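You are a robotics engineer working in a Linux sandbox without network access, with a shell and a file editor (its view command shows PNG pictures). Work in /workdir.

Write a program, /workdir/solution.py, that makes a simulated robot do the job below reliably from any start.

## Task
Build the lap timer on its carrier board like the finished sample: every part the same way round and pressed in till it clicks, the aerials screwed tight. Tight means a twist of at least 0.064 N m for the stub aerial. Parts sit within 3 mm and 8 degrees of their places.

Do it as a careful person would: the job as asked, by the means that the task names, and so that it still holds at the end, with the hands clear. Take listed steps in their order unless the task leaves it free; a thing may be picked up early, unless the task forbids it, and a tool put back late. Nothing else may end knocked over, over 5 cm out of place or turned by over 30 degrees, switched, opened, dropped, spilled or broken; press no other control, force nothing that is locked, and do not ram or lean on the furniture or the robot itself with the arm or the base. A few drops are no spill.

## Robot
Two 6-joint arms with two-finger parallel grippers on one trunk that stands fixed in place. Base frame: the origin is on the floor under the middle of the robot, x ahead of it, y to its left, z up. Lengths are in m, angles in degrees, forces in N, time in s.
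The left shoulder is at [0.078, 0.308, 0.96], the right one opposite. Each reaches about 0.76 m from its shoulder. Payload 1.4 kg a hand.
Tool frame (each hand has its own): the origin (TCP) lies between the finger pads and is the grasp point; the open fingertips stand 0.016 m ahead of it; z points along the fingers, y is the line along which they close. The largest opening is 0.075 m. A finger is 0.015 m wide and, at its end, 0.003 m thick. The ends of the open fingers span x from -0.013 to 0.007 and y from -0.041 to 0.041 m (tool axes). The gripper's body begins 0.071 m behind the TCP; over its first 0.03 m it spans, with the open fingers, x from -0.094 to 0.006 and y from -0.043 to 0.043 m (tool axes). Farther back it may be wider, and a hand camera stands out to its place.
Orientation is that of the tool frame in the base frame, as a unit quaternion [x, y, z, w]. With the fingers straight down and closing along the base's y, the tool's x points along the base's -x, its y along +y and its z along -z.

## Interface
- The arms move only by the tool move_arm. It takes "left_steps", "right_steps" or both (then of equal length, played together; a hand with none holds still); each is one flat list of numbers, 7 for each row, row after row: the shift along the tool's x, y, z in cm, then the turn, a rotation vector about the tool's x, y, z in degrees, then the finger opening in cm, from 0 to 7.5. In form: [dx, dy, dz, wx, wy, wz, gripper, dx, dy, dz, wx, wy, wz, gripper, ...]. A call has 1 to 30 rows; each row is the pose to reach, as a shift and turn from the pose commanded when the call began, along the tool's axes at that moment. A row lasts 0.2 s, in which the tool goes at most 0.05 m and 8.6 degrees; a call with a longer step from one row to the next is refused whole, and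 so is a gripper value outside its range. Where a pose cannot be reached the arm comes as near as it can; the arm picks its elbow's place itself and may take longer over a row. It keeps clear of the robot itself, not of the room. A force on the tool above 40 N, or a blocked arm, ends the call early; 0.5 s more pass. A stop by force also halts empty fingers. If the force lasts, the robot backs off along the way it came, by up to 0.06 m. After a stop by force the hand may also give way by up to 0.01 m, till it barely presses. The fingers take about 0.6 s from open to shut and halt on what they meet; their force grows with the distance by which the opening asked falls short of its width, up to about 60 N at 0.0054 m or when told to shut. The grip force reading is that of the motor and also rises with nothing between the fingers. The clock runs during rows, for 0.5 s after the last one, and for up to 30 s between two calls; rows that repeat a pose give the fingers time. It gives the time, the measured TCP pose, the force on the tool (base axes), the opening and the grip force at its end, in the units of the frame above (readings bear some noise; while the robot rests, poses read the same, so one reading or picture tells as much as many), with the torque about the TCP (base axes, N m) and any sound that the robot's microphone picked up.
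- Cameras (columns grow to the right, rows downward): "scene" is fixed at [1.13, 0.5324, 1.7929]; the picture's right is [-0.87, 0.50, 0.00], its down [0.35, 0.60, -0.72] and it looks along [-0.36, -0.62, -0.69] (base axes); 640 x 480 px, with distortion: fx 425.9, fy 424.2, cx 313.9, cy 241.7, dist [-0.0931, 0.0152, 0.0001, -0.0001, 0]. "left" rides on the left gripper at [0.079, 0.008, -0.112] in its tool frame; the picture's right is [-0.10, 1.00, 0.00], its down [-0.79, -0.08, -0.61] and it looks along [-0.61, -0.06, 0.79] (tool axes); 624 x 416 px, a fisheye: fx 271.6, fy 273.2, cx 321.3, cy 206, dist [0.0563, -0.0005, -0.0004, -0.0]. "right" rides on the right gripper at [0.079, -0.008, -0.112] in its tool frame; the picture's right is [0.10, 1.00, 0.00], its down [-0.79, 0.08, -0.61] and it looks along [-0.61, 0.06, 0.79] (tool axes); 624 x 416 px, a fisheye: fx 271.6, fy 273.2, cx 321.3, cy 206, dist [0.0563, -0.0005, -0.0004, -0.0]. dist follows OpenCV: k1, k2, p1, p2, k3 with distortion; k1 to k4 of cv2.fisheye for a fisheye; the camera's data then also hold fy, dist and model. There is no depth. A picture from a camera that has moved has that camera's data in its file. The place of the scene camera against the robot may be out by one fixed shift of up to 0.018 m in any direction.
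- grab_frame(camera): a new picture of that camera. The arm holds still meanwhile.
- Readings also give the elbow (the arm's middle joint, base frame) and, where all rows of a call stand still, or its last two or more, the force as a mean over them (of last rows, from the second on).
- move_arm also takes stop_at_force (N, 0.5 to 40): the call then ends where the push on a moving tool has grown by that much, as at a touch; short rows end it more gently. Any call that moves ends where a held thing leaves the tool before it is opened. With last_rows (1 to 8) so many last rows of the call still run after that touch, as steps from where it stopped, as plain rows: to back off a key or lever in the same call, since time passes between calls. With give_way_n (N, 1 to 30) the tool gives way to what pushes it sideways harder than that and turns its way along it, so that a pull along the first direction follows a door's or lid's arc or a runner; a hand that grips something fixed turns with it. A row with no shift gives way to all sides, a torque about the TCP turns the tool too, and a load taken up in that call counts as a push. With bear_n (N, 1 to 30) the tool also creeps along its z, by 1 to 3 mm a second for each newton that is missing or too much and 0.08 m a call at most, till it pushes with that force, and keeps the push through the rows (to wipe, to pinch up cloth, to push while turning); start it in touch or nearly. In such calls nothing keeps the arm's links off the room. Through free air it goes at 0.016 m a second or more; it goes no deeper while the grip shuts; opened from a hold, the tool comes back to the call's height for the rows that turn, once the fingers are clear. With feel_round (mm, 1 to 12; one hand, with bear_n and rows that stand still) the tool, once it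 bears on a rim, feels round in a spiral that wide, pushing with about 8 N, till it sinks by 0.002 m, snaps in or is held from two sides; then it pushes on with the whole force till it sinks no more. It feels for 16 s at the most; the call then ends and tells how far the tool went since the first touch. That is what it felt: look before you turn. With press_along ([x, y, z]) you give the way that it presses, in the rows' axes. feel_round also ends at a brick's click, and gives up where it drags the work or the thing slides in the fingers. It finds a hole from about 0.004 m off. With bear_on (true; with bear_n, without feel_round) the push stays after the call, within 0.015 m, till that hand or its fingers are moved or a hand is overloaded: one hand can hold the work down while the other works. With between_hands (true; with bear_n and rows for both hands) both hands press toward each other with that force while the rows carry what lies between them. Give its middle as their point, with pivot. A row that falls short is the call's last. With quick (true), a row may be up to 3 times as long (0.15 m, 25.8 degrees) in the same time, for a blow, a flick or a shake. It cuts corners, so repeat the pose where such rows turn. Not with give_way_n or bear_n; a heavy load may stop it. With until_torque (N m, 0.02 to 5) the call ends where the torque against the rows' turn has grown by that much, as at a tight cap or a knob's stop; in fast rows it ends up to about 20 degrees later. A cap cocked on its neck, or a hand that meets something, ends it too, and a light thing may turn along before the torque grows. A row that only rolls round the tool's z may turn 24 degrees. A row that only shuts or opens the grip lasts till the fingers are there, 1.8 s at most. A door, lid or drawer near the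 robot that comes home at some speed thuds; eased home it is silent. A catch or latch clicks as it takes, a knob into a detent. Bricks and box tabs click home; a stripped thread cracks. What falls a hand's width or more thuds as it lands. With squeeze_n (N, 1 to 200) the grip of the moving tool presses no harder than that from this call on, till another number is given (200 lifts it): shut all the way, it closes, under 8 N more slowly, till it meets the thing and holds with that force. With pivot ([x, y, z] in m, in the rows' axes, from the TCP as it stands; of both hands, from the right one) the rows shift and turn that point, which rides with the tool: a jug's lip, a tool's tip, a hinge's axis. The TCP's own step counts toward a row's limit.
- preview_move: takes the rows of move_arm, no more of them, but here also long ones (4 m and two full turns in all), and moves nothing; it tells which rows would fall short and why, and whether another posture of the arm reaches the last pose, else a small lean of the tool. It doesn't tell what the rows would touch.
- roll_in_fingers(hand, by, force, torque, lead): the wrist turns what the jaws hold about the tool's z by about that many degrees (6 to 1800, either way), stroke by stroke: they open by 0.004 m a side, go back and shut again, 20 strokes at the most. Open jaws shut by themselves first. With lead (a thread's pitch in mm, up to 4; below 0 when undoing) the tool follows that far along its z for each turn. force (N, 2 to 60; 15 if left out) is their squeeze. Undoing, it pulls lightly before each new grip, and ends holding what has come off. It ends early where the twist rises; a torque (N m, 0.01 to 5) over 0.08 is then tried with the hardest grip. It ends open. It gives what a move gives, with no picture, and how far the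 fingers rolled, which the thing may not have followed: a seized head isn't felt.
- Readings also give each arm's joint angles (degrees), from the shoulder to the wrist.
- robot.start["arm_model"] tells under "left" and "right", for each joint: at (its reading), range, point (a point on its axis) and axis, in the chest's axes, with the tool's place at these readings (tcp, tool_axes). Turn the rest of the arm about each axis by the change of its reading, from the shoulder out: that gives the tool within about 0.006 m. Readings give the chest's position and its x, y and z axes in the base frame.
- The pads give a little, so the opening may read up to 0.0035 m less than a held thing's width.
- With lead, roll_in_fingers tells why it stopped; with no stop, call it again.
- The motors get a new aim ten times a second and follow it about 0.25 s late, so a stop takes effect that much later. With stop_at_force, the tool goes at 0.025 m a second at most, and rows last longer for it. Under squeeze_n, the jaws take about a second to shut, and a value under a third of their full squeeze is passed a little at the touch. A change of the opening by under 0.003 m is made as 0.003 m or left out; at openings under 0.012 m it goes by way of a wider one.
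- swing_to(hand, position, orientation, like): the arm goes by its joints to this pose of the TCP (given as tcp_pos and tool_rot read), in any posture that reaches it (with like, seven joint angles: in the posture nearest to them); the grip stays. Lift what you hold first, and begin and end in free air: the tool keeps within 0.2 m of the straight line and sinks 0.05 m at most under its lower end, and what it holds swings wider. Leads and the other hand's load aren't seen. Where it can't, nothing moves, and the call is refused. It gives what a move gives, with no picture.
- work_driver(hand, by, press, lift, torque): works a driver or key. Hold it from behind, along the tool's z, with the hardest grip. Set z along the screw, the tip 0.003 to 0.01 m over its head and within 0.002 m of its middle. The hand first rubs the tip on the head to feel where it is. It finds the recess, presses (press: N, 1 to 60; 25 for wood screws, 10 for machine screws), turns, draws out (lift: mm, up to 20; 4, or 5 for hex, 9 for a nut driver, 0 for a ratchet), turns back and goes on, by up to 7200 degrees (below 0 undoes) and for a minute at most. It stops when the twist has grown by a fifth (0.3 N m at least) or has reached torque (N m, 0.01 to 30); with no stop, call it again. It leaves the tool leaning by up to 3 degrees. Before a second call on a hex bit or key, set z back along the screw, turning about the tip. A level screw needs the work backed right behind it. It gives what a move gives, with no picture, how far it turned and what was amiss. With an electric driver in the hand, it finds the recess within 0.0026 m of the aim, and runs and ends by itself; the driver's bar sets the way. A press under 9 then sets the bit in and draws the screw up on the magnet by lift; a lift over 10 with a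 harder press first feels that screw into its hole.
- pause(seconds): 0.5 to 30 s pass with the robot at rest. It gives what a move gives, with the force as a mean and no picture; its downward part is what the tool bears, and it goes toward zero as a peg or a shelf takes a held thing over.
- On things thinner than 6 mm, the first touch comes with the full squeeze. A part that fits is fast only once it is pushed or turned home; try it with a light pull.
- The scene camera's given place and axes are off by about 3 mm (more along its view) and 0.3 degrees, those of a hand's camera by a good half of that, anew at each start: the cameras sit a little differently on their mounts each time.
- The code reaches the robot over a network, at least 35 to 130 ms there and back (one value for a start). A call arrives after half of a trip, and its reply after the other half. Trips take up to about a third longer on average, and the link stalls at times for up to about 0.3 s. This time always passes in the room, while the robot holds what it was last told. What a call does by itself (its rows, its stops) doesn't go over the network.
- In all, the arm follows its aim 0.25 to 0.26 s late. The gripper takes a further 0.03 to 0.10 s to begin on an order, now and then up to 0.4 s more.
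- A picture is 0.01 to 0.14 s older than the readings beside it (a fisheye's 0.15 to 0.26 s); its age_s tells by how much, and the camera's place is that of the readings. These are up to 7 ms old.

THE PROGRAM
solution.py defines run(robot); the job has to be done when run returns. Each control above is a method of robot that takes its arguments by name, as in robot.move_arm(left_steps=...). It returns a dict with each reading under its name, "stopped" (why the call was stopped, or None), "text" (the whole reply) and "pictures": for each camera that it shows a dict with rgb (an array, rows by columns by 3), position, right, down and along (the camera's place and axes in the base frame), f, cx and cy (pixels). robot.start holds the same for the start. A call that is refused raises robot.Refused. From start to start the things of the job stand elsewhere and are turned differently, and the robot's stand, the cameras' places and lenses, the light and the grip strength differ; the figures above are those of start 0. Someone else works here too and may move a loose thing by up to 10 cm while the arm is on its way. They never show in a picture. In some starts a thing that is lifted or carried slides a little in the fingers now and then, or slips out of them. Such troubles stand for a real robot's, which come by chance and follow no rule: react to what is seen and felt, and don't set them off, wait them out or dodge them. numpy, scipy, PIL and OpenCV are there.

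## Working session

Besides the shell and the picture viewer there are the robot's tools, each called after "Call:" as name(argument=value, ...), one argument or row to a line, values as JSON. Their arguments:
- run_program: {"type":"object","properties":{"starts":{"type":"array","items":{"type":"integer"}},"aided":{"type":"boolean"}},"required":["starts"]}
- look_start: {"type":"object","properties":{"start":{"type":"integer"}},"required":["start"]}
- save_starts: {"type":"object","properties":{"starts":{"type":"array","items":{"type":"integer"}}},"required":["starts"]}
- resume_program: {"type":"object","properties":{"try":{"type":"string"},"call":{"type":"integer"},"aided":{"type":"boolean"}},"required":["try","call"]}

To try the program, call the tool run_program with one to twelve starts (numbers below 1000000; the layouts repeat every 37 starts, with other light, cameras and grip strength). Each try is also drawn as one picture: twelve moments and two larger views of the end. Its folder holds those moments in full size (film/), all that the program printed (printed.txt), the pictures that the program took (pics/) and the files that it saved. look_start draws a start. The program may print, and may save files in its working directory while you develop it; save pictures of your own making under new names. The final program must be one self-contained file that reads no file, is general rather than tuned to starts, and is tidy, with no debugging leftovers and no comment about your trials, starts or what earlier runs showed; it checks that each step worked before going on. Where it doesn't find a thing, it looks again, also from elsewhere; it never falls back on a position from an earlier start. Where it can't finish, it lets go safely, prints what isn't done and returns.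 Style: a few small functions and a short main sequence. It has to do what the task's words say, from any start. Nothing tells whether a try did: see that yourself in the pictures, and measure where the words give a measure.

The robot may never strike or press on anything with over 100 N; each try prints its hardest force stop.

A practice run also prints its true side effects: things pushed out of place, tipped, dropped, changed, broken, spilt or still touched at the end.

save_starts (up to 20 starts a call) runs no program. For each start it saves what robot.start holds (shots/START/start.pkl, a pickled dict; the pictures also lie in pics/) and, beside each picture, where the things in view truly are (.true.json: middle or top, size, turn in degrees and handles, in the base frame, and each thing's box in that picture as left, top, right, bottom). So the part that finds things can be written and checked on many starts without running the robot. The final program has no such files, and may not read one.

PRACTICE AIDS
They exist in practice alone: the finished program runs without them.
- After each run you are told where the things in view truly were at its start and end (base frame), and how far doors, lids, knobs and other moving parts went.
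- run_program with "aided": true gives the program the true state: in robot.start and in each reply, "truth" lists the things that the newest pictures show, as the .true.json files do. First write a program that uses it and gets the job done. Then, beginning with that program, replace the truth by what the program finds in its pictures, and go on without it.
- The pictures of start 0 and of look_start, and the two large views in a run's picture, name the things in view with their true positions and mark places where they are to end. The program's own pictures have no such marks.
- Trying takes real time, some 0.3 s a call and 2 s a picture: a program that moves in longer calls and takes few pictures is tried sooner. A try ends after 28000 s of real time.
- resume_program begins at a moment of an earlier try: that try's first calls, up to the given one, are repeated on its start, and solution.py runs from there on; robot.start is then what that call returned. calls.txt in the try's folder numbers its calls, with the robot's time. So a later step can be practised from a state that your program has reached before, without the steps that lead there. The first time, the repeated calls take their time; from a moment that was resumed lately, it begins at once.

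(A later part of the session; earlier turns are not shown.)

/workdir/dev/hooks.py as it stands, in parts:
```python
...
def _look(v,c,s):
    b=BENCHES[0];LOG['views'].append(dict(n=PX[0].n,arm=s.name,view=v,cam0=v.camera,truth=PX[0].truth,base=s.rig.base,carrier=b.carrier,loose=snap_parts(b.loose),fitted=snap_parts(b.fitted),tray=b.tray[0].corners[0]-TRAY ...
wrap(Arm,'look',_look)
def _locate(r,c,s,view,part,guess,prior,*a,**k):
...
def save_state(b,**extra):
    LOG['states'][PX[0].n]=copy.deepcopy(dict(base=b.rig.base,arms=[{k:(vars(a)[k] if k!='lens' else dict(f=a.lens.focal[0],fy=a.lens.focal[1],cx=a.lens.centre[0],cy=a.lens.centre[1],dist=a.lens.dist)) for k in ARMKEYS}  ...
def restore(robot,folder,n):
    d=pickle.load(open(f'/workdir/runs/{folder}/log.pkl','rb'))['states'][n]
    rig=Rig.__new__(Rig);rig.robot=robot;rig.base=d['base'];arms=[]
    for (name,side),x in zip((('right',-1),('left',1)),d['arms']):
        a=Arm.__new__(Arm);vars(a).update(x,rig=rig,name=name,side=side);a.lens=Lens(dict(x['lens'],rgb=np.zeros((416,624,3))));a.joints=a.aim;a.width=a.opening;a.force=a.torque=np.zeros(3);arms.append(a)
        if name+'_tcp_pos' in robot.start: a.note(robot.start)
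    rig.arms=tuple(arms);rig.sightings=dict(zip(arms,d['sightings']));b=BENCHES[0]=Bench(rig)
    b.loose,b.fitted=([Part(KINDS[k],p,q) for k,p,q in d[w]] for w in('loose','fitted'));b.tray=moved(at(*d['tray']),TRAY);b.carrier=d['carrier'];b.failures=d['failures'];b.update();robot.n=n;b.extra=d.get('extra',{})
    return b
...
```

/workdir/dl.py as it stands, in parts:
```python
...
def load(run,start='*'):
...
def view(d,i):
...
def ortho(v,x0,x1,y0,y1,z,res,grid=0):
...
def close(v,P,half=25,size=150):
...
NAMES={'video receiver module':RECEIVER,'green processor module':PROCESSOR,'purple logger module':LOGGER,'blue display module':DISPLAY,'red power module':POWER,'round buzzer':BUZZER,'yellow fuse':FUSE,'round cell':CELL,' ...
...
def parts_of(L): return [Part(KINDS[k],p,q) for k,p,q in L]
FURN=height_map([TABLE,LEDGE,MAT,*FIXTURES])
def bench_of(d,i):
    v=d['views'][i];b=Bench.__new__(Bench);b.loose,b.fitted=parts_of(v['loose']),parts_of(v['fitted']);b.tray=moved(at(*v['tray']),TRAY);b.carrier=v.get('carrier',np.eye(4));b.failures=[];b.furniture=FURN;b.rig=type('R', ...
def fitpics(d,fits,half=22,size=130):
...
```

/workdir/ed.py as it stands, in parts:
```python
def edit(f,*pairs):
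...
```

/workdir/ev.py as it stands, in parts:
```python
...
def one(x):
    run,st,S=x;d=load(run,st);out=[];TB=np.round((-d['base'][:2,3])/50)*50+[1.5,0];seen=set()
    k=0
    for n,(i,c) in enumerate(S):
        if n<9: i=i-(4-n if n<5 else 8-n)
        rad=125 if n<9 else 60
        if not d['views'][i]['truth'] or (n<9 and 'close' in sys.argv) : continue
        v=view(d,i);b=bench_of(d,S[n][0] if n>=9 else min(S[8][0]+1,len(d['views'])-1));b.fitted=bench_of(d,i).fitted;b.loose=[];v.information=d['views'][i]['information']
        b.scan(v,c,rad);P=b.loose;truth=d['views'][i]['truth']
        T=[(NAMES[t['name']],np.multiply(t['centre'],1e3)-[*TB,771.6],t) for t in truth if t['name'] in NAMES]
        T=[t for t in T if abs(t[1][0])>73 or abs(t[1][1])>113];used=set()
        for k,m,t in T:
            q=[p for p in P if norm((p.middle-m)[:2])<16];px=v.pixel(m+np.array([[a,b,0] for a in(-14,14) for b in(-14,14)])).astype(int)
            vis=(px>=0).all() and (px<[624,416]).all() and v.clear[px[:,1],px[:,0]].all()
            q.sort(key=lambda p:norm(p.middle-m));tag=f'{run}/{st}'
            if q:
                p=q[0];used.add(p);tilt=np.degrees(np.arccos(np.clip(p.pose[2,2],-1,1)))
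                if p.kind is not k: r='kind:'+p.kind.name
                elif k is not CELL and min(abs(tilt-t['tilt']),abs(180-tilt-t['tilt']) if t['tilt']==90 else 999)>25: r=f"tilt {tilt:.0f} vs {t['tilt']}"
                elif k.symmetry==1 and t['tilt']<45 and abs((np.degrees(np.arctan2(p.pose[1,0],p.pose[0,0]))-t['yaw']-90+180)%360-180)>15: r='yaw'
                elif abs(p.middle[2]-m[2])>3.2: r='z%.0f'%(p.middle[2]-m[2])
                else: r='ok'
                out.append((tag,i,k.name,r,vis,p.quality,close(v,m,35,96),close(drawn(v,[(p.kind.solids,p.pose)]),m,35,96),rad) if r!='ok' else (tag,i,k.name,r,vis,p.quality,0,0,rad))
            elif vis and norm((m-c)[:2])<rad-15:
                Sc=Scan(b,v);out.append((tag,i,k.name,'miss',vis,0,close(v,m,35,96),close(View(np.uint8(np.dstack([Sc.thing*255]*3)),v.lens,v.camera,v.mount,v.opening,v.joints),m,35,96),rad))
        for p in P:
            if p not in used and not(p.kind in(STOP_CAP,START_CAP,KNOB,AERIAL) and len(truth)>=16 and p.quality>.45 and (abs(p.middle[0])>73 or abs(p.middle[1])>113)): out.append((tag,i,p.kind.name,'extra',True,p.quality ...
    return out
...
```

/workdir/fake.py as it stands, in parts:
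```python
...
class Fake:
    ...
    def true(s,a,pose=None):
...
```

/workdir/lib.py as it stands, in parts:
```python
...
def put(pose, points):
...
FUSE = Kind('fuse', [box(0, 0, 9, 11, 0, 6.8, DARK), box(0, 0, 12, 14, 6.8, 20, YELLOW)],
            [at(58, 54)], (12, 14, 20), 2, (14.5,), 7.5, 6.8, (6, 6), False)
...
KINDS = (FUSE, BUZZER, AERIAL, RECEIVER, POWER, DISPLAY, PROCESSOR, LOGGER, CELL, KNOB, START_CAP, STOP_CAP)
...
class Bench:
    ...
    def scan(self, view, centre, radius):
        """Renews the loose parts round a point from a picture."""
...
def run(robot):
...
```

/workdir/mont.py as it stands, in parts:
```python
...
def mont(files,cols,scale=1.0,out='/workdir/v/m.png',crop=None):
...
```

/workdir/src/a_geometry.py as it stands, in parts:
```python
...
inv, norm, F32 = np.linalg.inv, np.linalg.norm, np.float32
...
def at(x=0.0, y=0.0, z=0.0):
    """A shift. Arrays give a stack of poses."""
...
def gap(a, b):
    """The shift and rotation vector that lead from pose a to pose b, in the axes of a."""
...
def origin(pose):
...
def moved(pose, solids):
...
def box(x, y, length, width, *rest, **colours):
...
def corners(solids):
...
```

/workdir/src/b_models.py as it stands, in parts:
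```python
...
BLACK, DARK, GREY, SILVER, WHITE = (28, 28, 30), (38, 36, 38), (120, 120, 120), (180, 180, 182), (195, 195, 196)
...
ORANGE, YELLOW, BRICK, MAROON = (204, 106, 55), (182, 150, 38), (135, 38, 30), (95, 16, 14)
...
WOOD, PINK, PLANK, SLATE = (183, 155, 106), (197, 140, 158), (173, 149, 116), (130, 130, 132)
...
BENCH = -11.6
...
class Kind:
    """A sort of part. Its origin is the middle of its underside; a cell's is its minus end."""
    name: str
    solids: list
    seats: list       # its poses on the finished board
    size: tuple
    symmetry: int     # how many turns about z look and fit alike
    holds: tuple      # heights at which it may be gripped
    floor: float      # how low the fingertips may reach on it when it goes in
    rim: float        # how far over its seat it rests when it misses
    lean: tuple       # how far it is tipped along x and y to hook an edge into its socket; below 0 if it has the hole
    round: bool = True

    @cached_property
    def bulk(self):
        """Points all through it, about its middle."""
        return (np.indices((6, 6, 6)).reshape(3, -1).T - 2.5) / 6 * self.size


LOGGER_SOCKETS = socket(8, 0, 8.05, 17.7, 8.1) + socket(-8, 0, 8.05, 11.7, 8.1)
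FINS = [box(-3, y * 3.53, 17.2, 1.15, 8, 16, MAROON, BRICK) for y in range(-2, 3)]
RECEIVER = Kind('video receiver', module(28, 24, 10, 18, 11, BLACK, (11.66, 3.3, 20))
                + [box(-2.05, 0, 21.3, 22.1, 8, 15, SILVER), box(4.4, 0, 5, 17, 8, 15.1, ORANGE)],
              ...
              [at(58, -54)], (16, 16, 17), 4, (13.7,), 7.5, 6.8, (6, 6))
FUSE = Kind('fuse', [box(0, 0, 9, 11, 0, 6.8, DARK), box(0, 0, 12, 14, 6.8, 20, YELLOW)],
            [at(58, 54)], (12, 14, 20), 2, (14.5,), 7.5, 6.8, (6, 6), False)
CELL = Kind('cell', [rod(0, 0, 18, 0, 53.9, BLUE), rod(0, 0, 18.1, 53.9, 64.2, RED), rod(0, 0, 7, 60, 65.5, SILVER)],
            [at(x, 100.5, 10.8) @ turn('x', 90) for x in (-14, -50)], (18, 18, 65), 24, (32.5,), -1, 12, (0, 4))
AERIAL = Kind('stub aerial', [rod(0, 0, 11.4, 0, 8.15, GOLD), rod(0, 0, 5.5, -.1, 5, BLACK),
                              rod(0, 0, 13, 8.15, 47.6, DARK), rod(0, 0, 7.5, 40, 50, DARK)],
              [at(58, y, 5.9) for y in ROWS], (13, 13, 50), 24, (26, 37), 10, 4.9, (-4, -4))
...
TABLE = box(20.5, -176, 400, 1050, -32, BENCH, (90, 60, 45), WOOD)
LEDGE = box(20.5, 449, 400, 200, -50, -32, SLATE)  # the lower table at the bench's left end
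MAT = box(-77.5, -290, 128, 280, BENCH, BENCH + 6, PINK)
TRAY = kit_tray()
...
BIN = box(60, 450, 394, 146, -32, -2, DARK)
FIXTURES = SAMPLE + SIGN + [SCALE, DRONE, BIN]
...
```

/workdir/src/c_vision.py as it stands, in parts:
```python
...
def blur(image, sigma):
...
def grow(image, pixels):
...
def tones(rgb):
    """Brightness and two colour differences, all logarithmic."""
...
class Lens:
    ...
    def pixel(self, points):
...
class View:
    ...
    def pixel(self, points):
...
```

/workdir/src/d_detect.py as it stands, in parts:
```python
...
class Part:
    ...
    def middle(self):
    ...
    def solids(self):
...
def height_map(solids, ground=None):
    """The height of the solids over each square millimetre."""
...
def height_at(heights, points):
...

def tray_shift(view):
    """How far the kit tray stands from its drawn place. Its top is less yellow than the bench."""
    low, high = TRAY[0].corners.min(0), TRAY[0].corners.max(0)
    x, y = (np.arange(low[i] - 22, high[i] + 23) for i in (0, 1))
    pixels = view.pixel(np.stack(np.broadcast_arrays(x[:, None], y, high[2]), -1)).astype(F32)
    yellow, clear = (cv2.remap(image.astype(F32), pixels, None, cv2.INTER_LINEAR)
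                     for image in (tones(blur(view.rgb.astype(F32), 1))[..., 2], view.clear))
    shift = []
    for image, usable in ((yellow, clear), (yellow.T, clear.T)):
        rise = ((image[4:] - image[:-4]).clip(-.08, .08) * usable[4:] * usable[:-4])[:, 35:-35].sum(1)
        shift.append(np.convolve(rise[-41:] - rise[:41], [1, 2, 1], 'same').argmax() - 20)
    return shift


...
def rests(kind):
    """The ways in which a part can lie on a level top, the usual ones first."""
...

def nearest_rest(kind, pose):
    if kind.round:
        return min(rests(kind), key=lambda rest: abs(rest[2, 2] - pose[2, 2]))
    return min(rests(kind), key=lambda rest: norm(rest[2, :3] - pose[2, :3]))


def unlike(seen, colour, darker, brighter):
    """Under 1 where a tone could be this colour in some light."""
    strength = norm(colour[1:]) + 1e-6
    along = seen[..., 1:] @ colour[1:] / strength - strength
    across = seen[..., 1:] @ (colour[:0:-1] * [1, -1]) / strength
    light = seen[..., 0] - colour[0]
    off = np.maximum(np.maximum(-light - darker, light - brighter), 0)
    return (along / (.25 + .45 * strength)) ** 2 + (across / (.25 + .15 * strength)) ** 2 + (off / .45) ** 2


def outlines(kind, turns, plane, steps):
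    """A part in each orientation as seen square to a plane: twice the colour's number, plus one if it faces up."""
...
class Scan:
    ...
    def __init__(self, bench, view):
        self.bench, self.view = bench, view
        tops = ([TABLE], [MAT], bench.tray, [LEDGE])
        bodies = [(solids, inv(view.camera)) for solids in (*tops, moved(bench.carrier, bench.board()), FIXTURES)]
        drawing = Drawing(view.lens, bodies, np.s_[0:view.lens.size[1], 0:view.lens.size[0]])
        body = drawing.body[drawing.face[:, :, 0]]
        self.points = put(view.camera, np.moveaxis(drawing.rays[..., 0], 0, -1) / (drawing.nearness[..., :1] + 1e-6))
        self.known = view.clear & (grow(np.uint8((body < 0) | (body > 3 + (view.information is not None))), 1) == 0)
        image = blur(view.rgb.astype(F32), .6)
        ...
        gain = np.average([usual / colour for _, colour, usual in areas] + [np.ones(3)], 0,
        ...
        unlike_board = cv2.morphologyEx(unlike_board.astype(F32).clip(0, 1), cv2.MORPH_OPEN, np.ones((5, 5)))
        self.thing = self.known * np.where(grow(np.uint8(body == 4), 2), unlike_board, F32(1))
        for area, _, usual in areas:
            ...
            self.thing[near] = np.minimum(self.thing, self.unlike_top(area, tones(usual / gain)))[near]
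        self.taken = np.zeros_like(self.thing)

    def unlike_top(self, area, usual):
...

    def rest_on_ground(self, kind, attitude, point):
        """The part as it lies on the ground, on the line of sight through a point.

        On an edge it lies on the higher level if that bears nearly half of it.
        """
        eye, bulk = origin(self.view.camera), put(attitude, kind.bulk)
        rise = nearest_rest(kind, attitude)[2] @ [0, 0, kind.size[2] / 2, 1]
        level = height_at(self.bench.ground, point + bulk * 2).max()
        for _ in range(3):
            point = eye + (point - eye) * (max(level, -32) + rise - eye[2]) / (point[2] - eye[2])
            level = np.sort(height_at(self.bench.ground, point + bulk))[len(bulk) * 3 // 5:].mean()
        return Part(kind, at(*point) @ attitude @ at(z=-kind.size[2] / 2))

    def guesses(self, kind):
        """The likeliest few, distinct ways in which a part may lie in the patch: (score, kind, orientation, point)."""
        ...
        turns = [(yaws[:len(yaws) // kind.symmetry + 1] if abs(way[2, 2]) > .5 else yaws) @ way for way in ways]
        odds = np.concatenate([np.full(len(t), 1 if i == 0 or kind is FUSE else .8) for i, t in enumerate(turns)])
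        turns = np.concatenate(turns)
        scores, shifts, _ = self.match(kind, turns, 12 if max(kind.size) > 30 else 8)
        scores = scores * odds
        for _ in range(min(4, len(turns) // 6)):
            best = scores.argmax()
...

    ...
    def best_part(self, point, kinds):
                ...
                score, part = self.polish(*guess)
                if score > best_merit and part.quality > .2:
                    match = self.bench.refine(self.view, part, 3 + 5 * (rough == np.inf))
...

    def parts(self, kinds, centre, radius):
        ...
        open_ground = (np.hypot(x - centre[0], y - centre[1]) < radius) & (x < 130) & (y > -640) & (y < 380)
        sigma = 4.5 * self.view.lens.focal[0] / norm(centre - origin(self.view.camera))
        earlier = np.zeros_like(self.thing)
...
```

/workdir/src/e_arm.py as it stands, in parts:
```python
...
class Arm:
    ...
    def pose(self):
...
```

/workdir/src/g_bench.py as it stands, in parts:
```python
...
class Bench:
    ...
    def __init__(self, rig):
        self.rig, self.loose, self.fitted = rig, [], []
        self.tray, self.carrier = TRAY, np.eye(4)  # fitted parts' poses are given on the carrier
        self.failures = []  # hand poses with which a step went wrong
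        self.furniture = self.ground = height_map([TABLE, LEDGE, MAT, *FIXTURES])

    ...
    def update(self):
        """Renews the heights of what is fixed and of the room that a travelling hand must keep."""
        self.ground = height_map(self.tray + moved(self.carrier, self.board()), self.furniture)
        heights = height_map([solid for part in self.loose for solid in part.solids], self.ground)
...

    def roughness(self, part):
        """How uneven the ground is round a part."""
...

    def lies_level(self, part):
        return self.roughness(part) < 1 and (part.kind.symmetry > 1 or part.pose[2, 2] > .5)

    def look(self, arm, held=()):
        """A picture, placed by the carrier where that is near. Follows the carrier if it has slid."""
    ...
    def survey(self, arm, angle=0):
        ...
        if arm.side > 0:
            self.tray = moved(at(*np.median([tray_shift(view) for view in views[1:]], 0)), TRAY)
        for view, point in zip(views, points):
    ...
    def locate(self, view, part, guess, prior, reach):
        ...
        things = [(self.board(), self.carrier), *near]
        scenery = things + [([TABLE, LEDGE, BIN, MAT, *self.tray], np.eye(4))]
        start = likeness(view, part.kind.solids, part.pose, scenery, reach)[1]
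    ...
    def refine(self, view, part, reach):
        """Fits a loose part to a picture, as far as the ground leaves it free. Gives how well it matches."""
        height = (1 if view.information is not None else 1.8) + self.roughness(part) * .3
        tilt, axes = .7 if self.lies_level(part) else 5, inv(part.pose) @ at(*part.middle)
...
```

View /workdir/v/m.png

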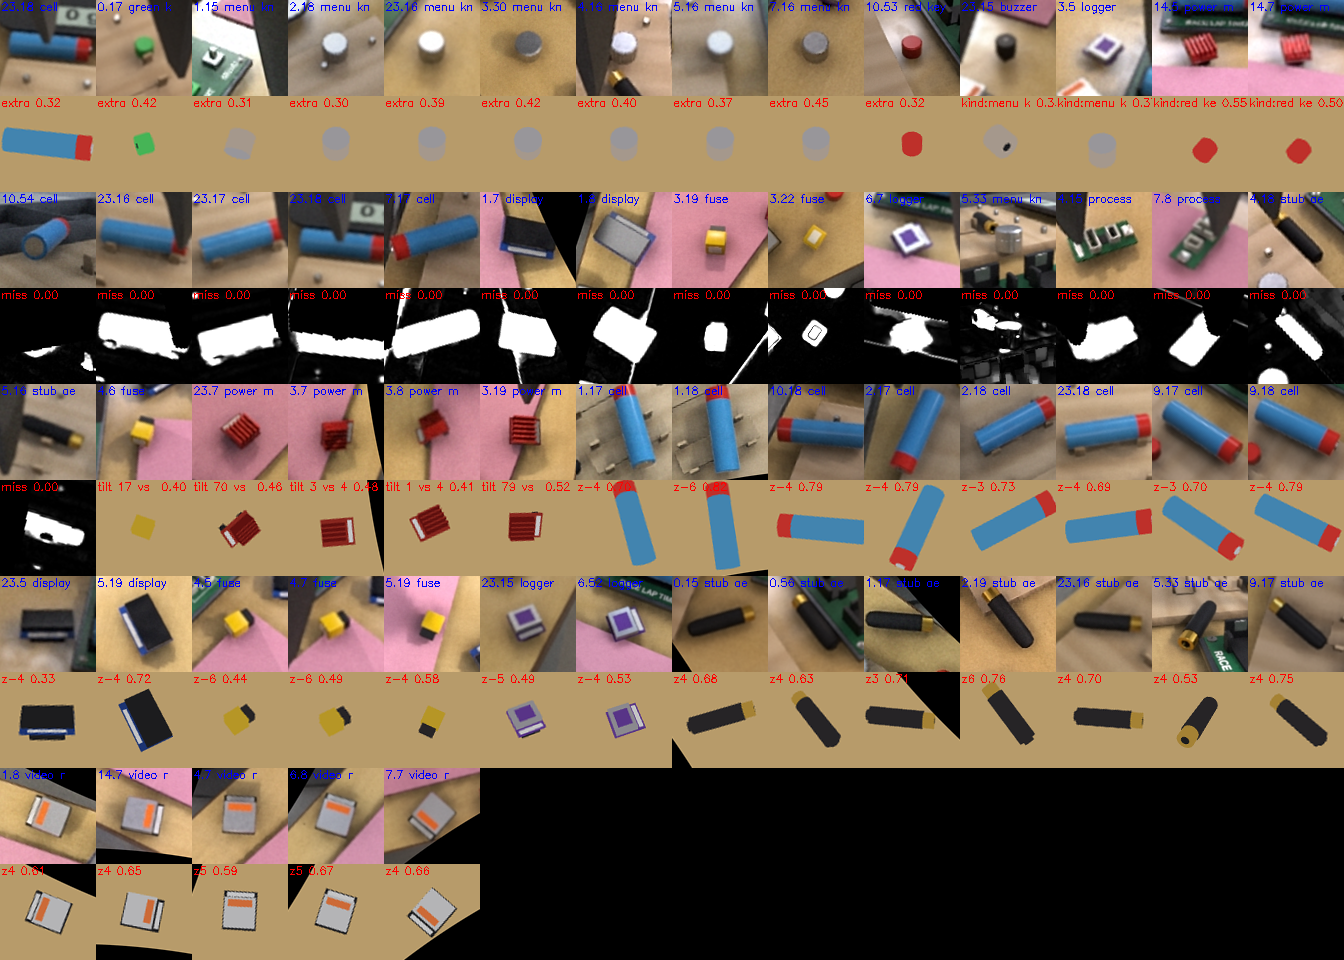

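```bash
cd /workdir; export OMP_NUM_THREADS=1 OPENBLAS_NUM_THREADS=1; cat > t1.py <<'E'
from dl import *
ims=[]
for s in (0,1,2,3,4,5,6,7,9,10,14,23):
    d=load(25,s);v=view(d,7);im=ortho(v,-170,40,-450,-120,-5.6,1.5,0)
    cv2.rectangle(im,(int((-120+150)/1.5),int((40+13.5)/1.5)),(int((-120+430)/1.5),int((40+141.5)/1.5)),(255,255,0),1);cv2.putText(im,str(s),(2,10),0,.4,(0,255,255),1);ims.append(im)
d=load(25,3)
F=[f for f in d['fits'] if KINDS[f['kind']] is FUSE][:5]+[f for f in load(25,10)['fits'][:1]][:0]
for f in F: ims.append(close(view(d,f['view']),put(f['pose'],[0,0,10]),18,140))
for i in (19,22): ims.append(close(view(d,i),put([f for f in F if f['view']>i][0]['guess'],[0,0,10]),18,140))
mont(ims,6)
import cProfile,pstats
d=load(25,4);v=view(d,6);b=bench_of(d,6);b.loose=[]
cProfile.run('b.scan(v,np.array([-90,-90,0.]),125)','p.out');pstats.Stats('p.out').sort_stats('cumtime').print_stats(16)
E
python t1.py | grep -E "lib.py" | awk '{print $1,$2,$4,$6}' | sed 's/.workdir.lib.py//' | tr '\n' ';'
```

```text
1 0.000 11.279 :1347(scan);1 0.066 10.618 :804(parts);23 0.003 10.406 :786(best_part);821 0.729 5.399 :728(match);67 0.002 4.322 :1380(refine);67 0.003 4.278 :1370(locate);1012 0.002 4.109 :789(<genexpr>);1265 0.024 4.107 :756(guesses);821 1.859 3.955 :651(outlines);67 0.011 2.873 :457(align);469 0.146 2.733 :433(edge_equations);109 0.020 1.928 :770(polish);
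```

View /workdir/v/m.png

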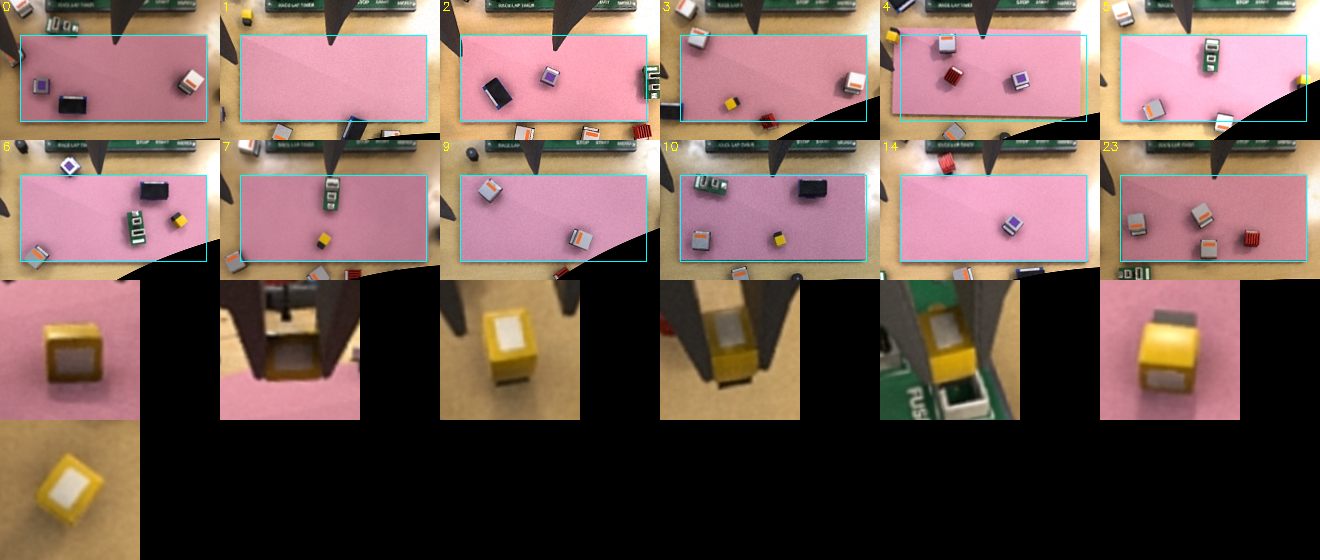

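```bash
cd /workdir; export OMP_NUM_THREADS=1 OPENBLAS_NUM_THREADS=1; cat > t1.py <<'E'
from dl import *
ims=[]
d=load(25,4)
for i in (5,6,7,8,9):
    v=view(d,i);im=ortho(v,-170,80,-450,-80,-5.6,1.5,0)
    cv2.rectangle(im,(int((-80+150)/1.5),int((80+13.5)/1.5)),(int((-80+430)/1.5),int((80+141.5)/1.5)),(255,255,0),1);cv2.putText(im,f"{i} {d['views'][i]['information'] is not None}",(2,10),0,.4,(0,255,255),1);ims.append(im)
    print(i,gap(d['views'][i]['cam0'],v.camera))
print([t for t in load(25,6)['views'][52]['truth'] if 'logger' in t['name']])
for s,i,n in ((3,19,'power'),(23,7,'power'),(14,5,'power'),(6,52,'logger')):
    d=load(25,s);t=[t for t in d['views'][i]['truth'] if n in t['name']][0];m=np.multiply(t['centre'],1e3)-[*(np.round((-d['base'][:2,3])/50)*50+[1.5,0]),771.6];print(s,m,t['yaw'],t['tilt']);ims.append(close(view(d,i),m,25,166))
mont(ims,5)
E
python t1.py
```

```text
5 [ 1.35 -0.65  0.14 -0.11  0.05  0.2 ]
6 [ 1.33  0.14  0.26 -0.1  -0.09  0.02]
7 [ 0.99  5.21 -0.6   0.94  0.08  0.25]
8 [ 2.32  7.11 -1.14  1.37  0.01  0.41]
9 [ 1.81  1.05 -2.54  0.39 -0.01  0.11]
[{'name': 'purple logger module', 'centre': [0.501, -0.126, 0.767], 'size': [0.022, 0.024, 0.013], 'yaw': -136.0, 'tilt': 0, 'foot_top_z': [0.76, 0.773]}]
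3 [-141.5 -284.     1.4] 105.0 41
23 [-110.5 -342.     2.4] -95.0 0
14 [   3.5 -220.    -3.6] -67.0 0
6 [  -0.5 -226.    -4.6] -136.0 0
```

View /workdir/v/m.png

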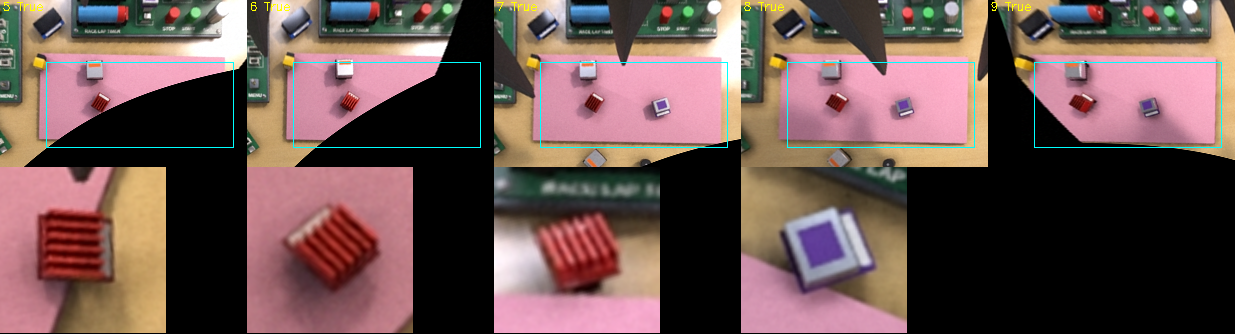

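```bash
cd /workdir; export OMP_NUM_THREADS=1 OPENBLAS_NUM_THREADS=1; python - <<'E'
from ed import edit
edit('src/b_models.py',
"box(0, 0, 12, 14, 6.8, 20, YELLOW)],","box(0, 0, 12, 14, 6.8, 20, YELLOW),\n                     box(0, 0, 7.3, 9.6, 19, 20.1, WHITE)],",
('''    @cached_property
    def bulk''','''

LOGGER_SOCKETS'''),
'''    @cached_property
    def bulk(self):
        """Points all through it, about its middle."""
        points = (np.indices((11, 11, 11)).reshape(3, -1).T - 5) / 11 * self.size
        inside = [((points + [0, 0, self.size[2] / 2]) @ s.normals.T <= s.offsets).all(1) for s in self.solids]
        return points[np.any(inside, 0)]
''',
"MAT = box(-77.5, -290, 128, 280, BENCH, BENCH + 6, PINK)","MAT = [box(-77.5, -290, 128, 280, BENCH, BENCH + 6, PINK)]")
edit('src/d_detect.py',
('''def tray_shift(''','''@cache'''),
'''def shifted_as_seen(views, solids):
    """The mat or the tray where it truly lies. The top of each is less yellow than the bench."""
    low, high = solids[0].corners.min(0), solids[0].corners.max(0)
    x, y = (np.arange(low[i] - 27, high[i] + 28) for i in (0, 1))
    votes = np.zeros((2, 51))
    for view in views:
        pixels = view.pixel(np.stack(np.broadcast_arrays(x[:, None], y, high[2]), -1)).astype(F32)
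        yellow, clear = (cv2.remap(image.astype(F32), pixels, None, cv2.INTER_LINEAR)
                         for image in (tones(blur(view.rgb.astype(F32), 1))[..., 2], view.clear))
        for axis, (image, usable) in enumerate(((yellow, clear), (yellow.T, clear.T))):
            rise = ((image[4:] - image[:-4]).clip(-.08, .08) * usable[4:] * usable[:-4])[:, 40:-40].sum(1)
            votes[axis] += np.convolve(rise[-51:] - rise[:51], [1, 2, 3, 2, 1], 'same')
    return moved(at(*votes.argmax(1) - 25), solids)


''',
('''def nearest_rest(''','''def unlike(seen'''),
'''def nearest_rest(kind, pose):
    axes = np.s_[2:3] if kind.round else np.s_[0:3]
    return min(rests(kind), key=lambda rest: norm(rest[2, axes] - pose[2, axes]))


def support(ground, part):
    """The level on which a part lies, and by how much its highest prop is higher.

    On an edge it lies on the higher level if that bears nearly half of it.
    """
    points = part.kind.bulk @ part.pose[:3, :3].T + part.middle
    under = np.sort(height_at(ground, points[points[:, 2] < points[:, 2].min() + 3.5]).clip(-32))
    level = under[len(under) * 3 // 5:].mean()
    return level, under[-1] - level


''',
"tops = ([TABLE], [MAT], bench.tray, [LEDGE])","tops = ([TABLE], bench.mat, bench.tray, [LEDGE])",
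"        self.taken = np.zeros_like(self.thing)\n","        self.taken, self.on_carrier = np.zeros_like(self.thing), grow(np.uint8(body == 4), 2) > 0\n",
"self.thing = self.known * np.where(grow(np.uint8(body == 4), 2), unlike_board, F32(1))","self.taken, self.on_carrier = np.zeros(body.shape, F32), grow(np.uint8(body == 4), 2) > 0\n        self.thing = self.known * np.where(self.on_carrier, unlike_board, F32(1))",
"        self.taken, self.on_carrier = np.zeros_like(self.thing), grow(np.uint8(body == 4), 2) > 0\n","",
('''    def rest_on_ground(''','''    def guesses('''),
'''    def rest_on_ground(self, kind, attitude, point):
        """The part as it lies on the ground, on the line of sight through a point."""
        eye, rise = origin(self.view.camera), nearest_rest(kind, attitude)[2] @ [0, 0, kind.size[2] / 2, 1]
        level = height_at(self.bench.ground, point + kind.bulk).max(initial=-32)
        for _ in range(3):
            point = eye + (point - eye) * (level + rise - eye[2]) / (point[2] - eye[2])
            part = Part(kind, at(*point) @ attitude @ at(z=-kind.size[2] / 2))
            level = support(self.bench.ground, part)[0]
        return part

''',
"odds = np.concatenate([np.full(len(t), 1 if i == 0 or kind is FUSE else .8) for i, t in enumerate(turns)])\n        turns = np.concatenate(turns)\n","turns = np.concatenate(turns)\n",
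"scores = scores * odds\n","scores = scores * odds(kind, turns)\n",
"                if score > best_merit and part.quality > .2:","                score = score * odds(part.kind, part.pose)\n                if score > best_merit and part.quality > .2:",
'''def support(''','''def odds(kind, poses):
    """How likely it is that a part lies in this way."""
    return np.where((abs(poses[..., 2, 2] - rests(kind)[0][2, 2]) < .45) | (kind is FUSE), 1, .75)


def support(''',
"        sigma = 4.5 *","        on_carrier = (abs(centre - origin(self.bench.carrier))[:2] < [85, 125]).all()\n        open_ground &= on_carrier | ~self.on_carrier\n        sigma = 4.5 *")
edit('src/g_bench.py',
"self.tray, self.carrier = TRAY, np.eye(4)","self.mat, self.tray, self.carrier = MAT, TRAY, np.eye(4)",
"[TABLE, LEDGE, MAT, *FIXTURES]","[TABLE, LEDGE, *FIXTURES]",
"height_map(self.tray + moved","height_map(self.mat + self.tray + moved",
('''    def roughness(''','''    def look(self'''),
'''    def lies_level(self, part):
        return support(self.ground, part)[1] < .5 and (part.kind.symmetry > 1 or part.pose[2, 2] > .5)

''',
"self.tray = moved(at(*np.median([tray_shift(view) for view in views[1:]], 0)), TRAY)","self.tray = shifted_as_seen(views[1:], TRAY)\n        else:\n            self.mat = shifted_as_seen(views[1:], MAT)",
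"[TABLE, LEDGE, BIN, MAT, *self.tray]","[TABLE, LEDGE, BIN, *self.mat, *self.tray]",
"height = (1 if view.information is not None else 1.8) + self.roughness(part) * .3","height = .7 + support(self.ground, part)[1] * .4")
edit('dl.py',"LEDGE,MAT,*FIX","LEDGE,*FIX","b.furniture=FURN;","b.furniture=FURN;b.mat=moved(at(*v.get('mat',(0,0,0))),MAT);")
edit('ev.py',"    k=0\n","    k=0;V=[view(d,i) for i in range(S[4][0]-3,S[4][0]+1)];mat=shifted_as_seen(V,MAT);tray=shifted_as_seen([view(d,i) for i in range(S[8][0]-2,S[8][0]+1)],TRAY);print(st,(mat[0].corners[0]-MAT[0].corners[0])[:2],(tray[0].corners[0]-TRAY[0].corners[0])[:2],d['views'][-1]['tray'][:2],end=';')\n",
"b.loose=[];","b.loose=[];b.mat=mat;b.tray=tray;","p.quality>.45 and","p.quality>.2 and")
edit('dev/hooks.py',"tray=b.tray[0].corners[0]-TRAY[0].corners[0]))\nwrap","tray=b.tray[0].corners[0]-TRAY[0].corners[0],mat=b.mat[0].corners[0]-MAT[0].corners[0]))\nwrap",
"extra=extra,","mat=b.mat[0].corners[0]-MAT[0].corners[0],extra=extra,","b.carrier=d['carrier'];","b.mat=moved(at(*d['mat']),MAT);b.carrier=d['carrier'];")
E
python build.py; time python ev.py 25
```

```text
1 [0. 0.] [11.  8.] [11.  8.];10 [3. 3.] [ 2. -1.] [ 1. -1.];4 [10. 11.] [ 3. -1.] [ 2. -1.];6 [0. 0.] [ 1. -1.] [3. 0.];9 [1. 0.] [ 2. -2.] [1. 0.];0 [0. 0.] [ 3. -1.] [ 4. -1.];14 [ 0. -1.] [3. 0.] [4. 0.];2 [0. 0.] [ 2. -2.] [ 2. -1.];23 [0. 0.] [ 2. -1.] [ 2. -2.];3 [0. 0.] [10.  4.] [11.  5.];5 [ 0. -1.] [ 2. -3.] [ 3. -4.];7 [ 0. -1.] [2. 1.] [3. 1.];fuse 41 [0.32 0.43 0.53]; buzzer 22 [0.37 0.44 0.52]; stub aer 100 [0.31 0.54 0.69]; video re 108 [0.36 0.42 0.58]; power mo 22 [0.37 0.53 0.62]; display 27 [0.35 0.6  0.7 ]; processo 33 [0.33 0.36 0.53]; logger 27 [0.45 0.47 0.59]; cell 55 [0.36 0.69 0.77]; menu kno 0 ; green ke 0 ; red key  0 ; 27
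real	4m41.329s
user	9m15.709s
sys	0m1.470s
```

View /workdir/v/m.png

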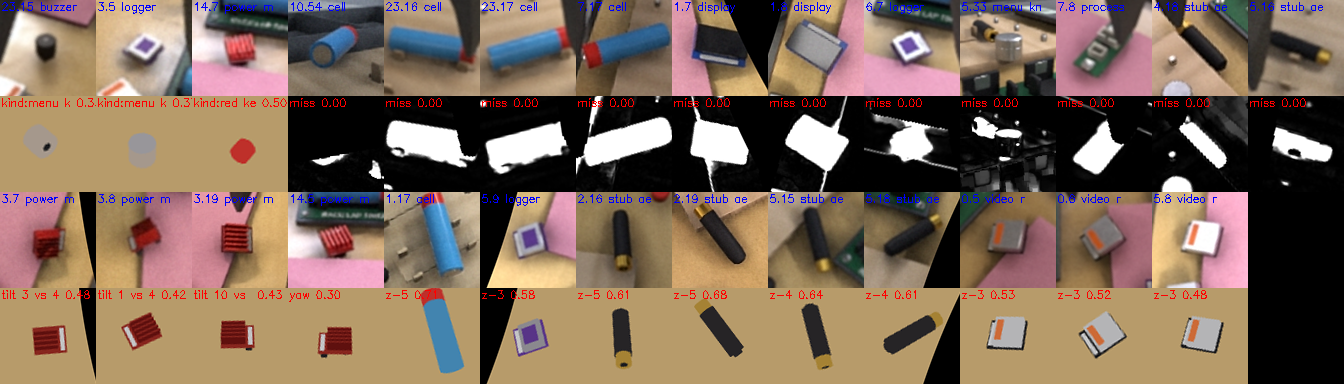

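```bash
cd /workdir; export OMP_NUM_THREADS=1 OPENBLAS_NUM_THREADS=1; cat > t1.py <<'E'
from dl import *
B=json.load(open('boards.json'));from collections import Counter
for s in range(37):
    T={}
    for f in glob.glob(f'shots/{s}/pics/*.true.json'):
        J=json.load(open(f));J=J if isinstance(J,list) else J.get('things',J)
        for t in J: T[tuple(t['centre'])]=t
    c=np.round((np.array(B[str(s)])*1e3+[0,12])/50)*50+[1.5,0];o=[]
    for t in T.values():
        if t['name'] not in NAMES: continue
        m=np.multiply(t['centre'],1e3)-[*c,771.6];k=NAMES[t['name']]
        odd=min(t['tilt']%90,90-t['tilt']%90)>3 and k is not CELL or (k not in(CELL,AERIAL,FUSE) and t['tilt']>45)
        zs=m[2]-(k.size[0]/2 if k in(CELL,AERIAL) else 0)+11.6
        edge=k is AERIAL and (abs(m[1]-149)<18 and m[0]>-150 or abs(m[1]-317)<18 or abs(m[0]+137)<18 and m[1]>140)
        if odd or (k in(CELL,AERIAL) and min(abs(zs),abs(zs-10))>1.6): o.append('%s(%d %d %.0f y%d t%d)'%(k.name[:4],*m,t['yaw'],t['tilt']))
    print(s,' '.join(o),end='; ')
print([ (t['centre'],t['yaw'],t['tilt']) for t in load(25,2)['views'][19]['truth'] if 'aerial' in t['name']],[ (t['centre'],t['yaw'],t['tilt']) for t in load(25,5)['views'][15]['truth'] if 'aerial' in t['name']])
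E
python t1.py; sed -n '/INSTALL/,$p' runs/025_start23/trace.txt | cut -c1-220
```

```text
0 vide(-44 -145 -1 y28 t17); 1 disp(-154 -318 -3 y-20 t17) cell(-51 236 9 y-17 t0); 2 cell(-16 235 9 y-90 t0) stub(-125 137 0 y-166 t108); 3 powe(-141 -284 1 y105 t41) stub(-77 244 6 y129 t94); 4 ; 5 vide(-143 -304 -1 y79 t17) vide(-151 -352 -2 y-173 t25) logg(-147 -429 -2 y121 t22) stub(-68 131 -1 y52 t78); 6 cell(-16 235 9 y-90 t0); 7 ; 8 vide(-90 -439 -1 y-118 t17) vide(-98 -141 -2 y-89 t44) proc(2 -181 0 y90 t5); 9 fuse(-153 -398 -4 y102 t66) stub(-86 234 6 y159 t86) stub(7 225 6 y2 t86); 10 ; 11 vide(-16 -144 -1 y-44 t17) disp(41 -170 -4 y-112 t8) cell(-68 205 9 y-93 t0); 12 vide(-142 -208 -1 y113 t17) cell(-16 235 9 y-90 t0); 13 ; 14 ; 15 proc(26 -163 -3 y33 t6); 16 proc(-60 -161 -1 y-163 t9) powe(-164 -362 -2 y10 t94) fuse(-3 -193 -3 y-125 t69); 17 vide(-136 -215 -1 y-90 t17) proc(-133 -289 -1 y-84 t9) logg(-147 -396 -2 y136 t22) stub(-82 237 6 y-133 t95); 18 vide(-149 -190 -1 y-98 t17) logg(-153 -314 -4 y-53 t39) cell(-16 235 9 y-90 t0); 19 powe(-140 -348 -1 y105 t22); 20 vide(0 -144 -1 y99 t17) cell(-15 198 9 y95 t3); 21 ; 22 vide(11 -209 -4 y-8 t8); 23 cell(-16 235 9 y-90 t0); 24 cell(-16 235 9 y-90 t0); 25 vide(-158 -182 -1 y-65 t17) vide(-54 -148 -1 y-165 t17); 26 vide(-148 -233 -1 y-65 t17) disp(-4 -166 -2 y145 t19) powe(-162 -333 -2 y-24 t94); 27 cell(-66 369 -23 y175 t101); 28 logg(-150 -166 -2 y-81 t21) disp(-152 -426 -3 y6 t16) cell(-16 235 9 y-90 t0) stub(68 231 4 y1 t84); 29 disp(-154 -395 -2 y-109 t14) stub(51 134 3 y-96 t94); 30 vide(-148 -285 -1 y132 t17) stub(-68 138 1 y-31 t73); 31 vide(-160 -223 -1 y61 t17) logg(-107 -430 -2 y43 t22) stub(-149 175 1 y-137 t74) stub(-1 141 0 y-51 t75); 32 vide(-141 -174 -1 y-50 t17) stub(-96 35 -2 y-131 t101); 33 vide(-137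 -233 -1 y-94 t17); 34 fuse(-145 -297 -1 y-140 t103) cell(-16 235 9 y-90 t0); 35 stub(-103 356 -29 y-90 t90); 36 disp(30 -167 -4 y137 t5); [([0.326, 0.087, 0.772], -166.0, 108), ([0.432, 0.124, 0.776], -140.0, 90), ([0.297, 0.153, 0.766], 91.0, 90), ([0.468, 0.229, 0.776], -109.0, 90)] [([0.328, 0.379, 0.767], 6.0, 90), ([0.365, 0.291, 0.766], -103.0, 90), ([0.433, 0.281, 0.771], 52.0, 78), ([0.507, 0.361, 0.776], -9.0, 90)]
[40 60 169/29] INSTALL stub aerial [58.  27.   5.9]
[42 74 185/31]  scan v19 [-74.4 298.8   4.8] ['stub aerial [-72.  300.8   7.1] yaw 124 tilt 96 q0.80']
[42 74 185/31]  take stub aerial [-72.  300.8   7.1] yaw 124 tilt 96 q0.80 left p-41 y124 l4 cost 13.4
[44 81 192/31]    lower 12 0 [0.3 1.8 0.5] lag [-2.3  1.7 -4.6  5.4 -0.7 -3.7] F [-1.9 -1.1  1.3]
[45 81 195/31]    locate v20 m0.89 moved [ 3.4 -0.8 -1.1  1.8 -1.4  3.6] reg None
[46 84 198/31]    lower 26 0 [-0.7 -0.2 -9. ] lag [ -1.9  13.6  -0.1 -12.6   1.   -2.3] F [-3.3 -0.2  7.7]
[47 86 202/31]    lower 26 0 [-0.2 -0.9 -8.8] lag [ -0.3  15.    0.9 -15.    4.1  -7.9] F [-7.6 -1.8 13.4]
[48 88 205/31] TROUBLE the hand does not hold the stub aerial squarely
[48 88 205/31] END
```

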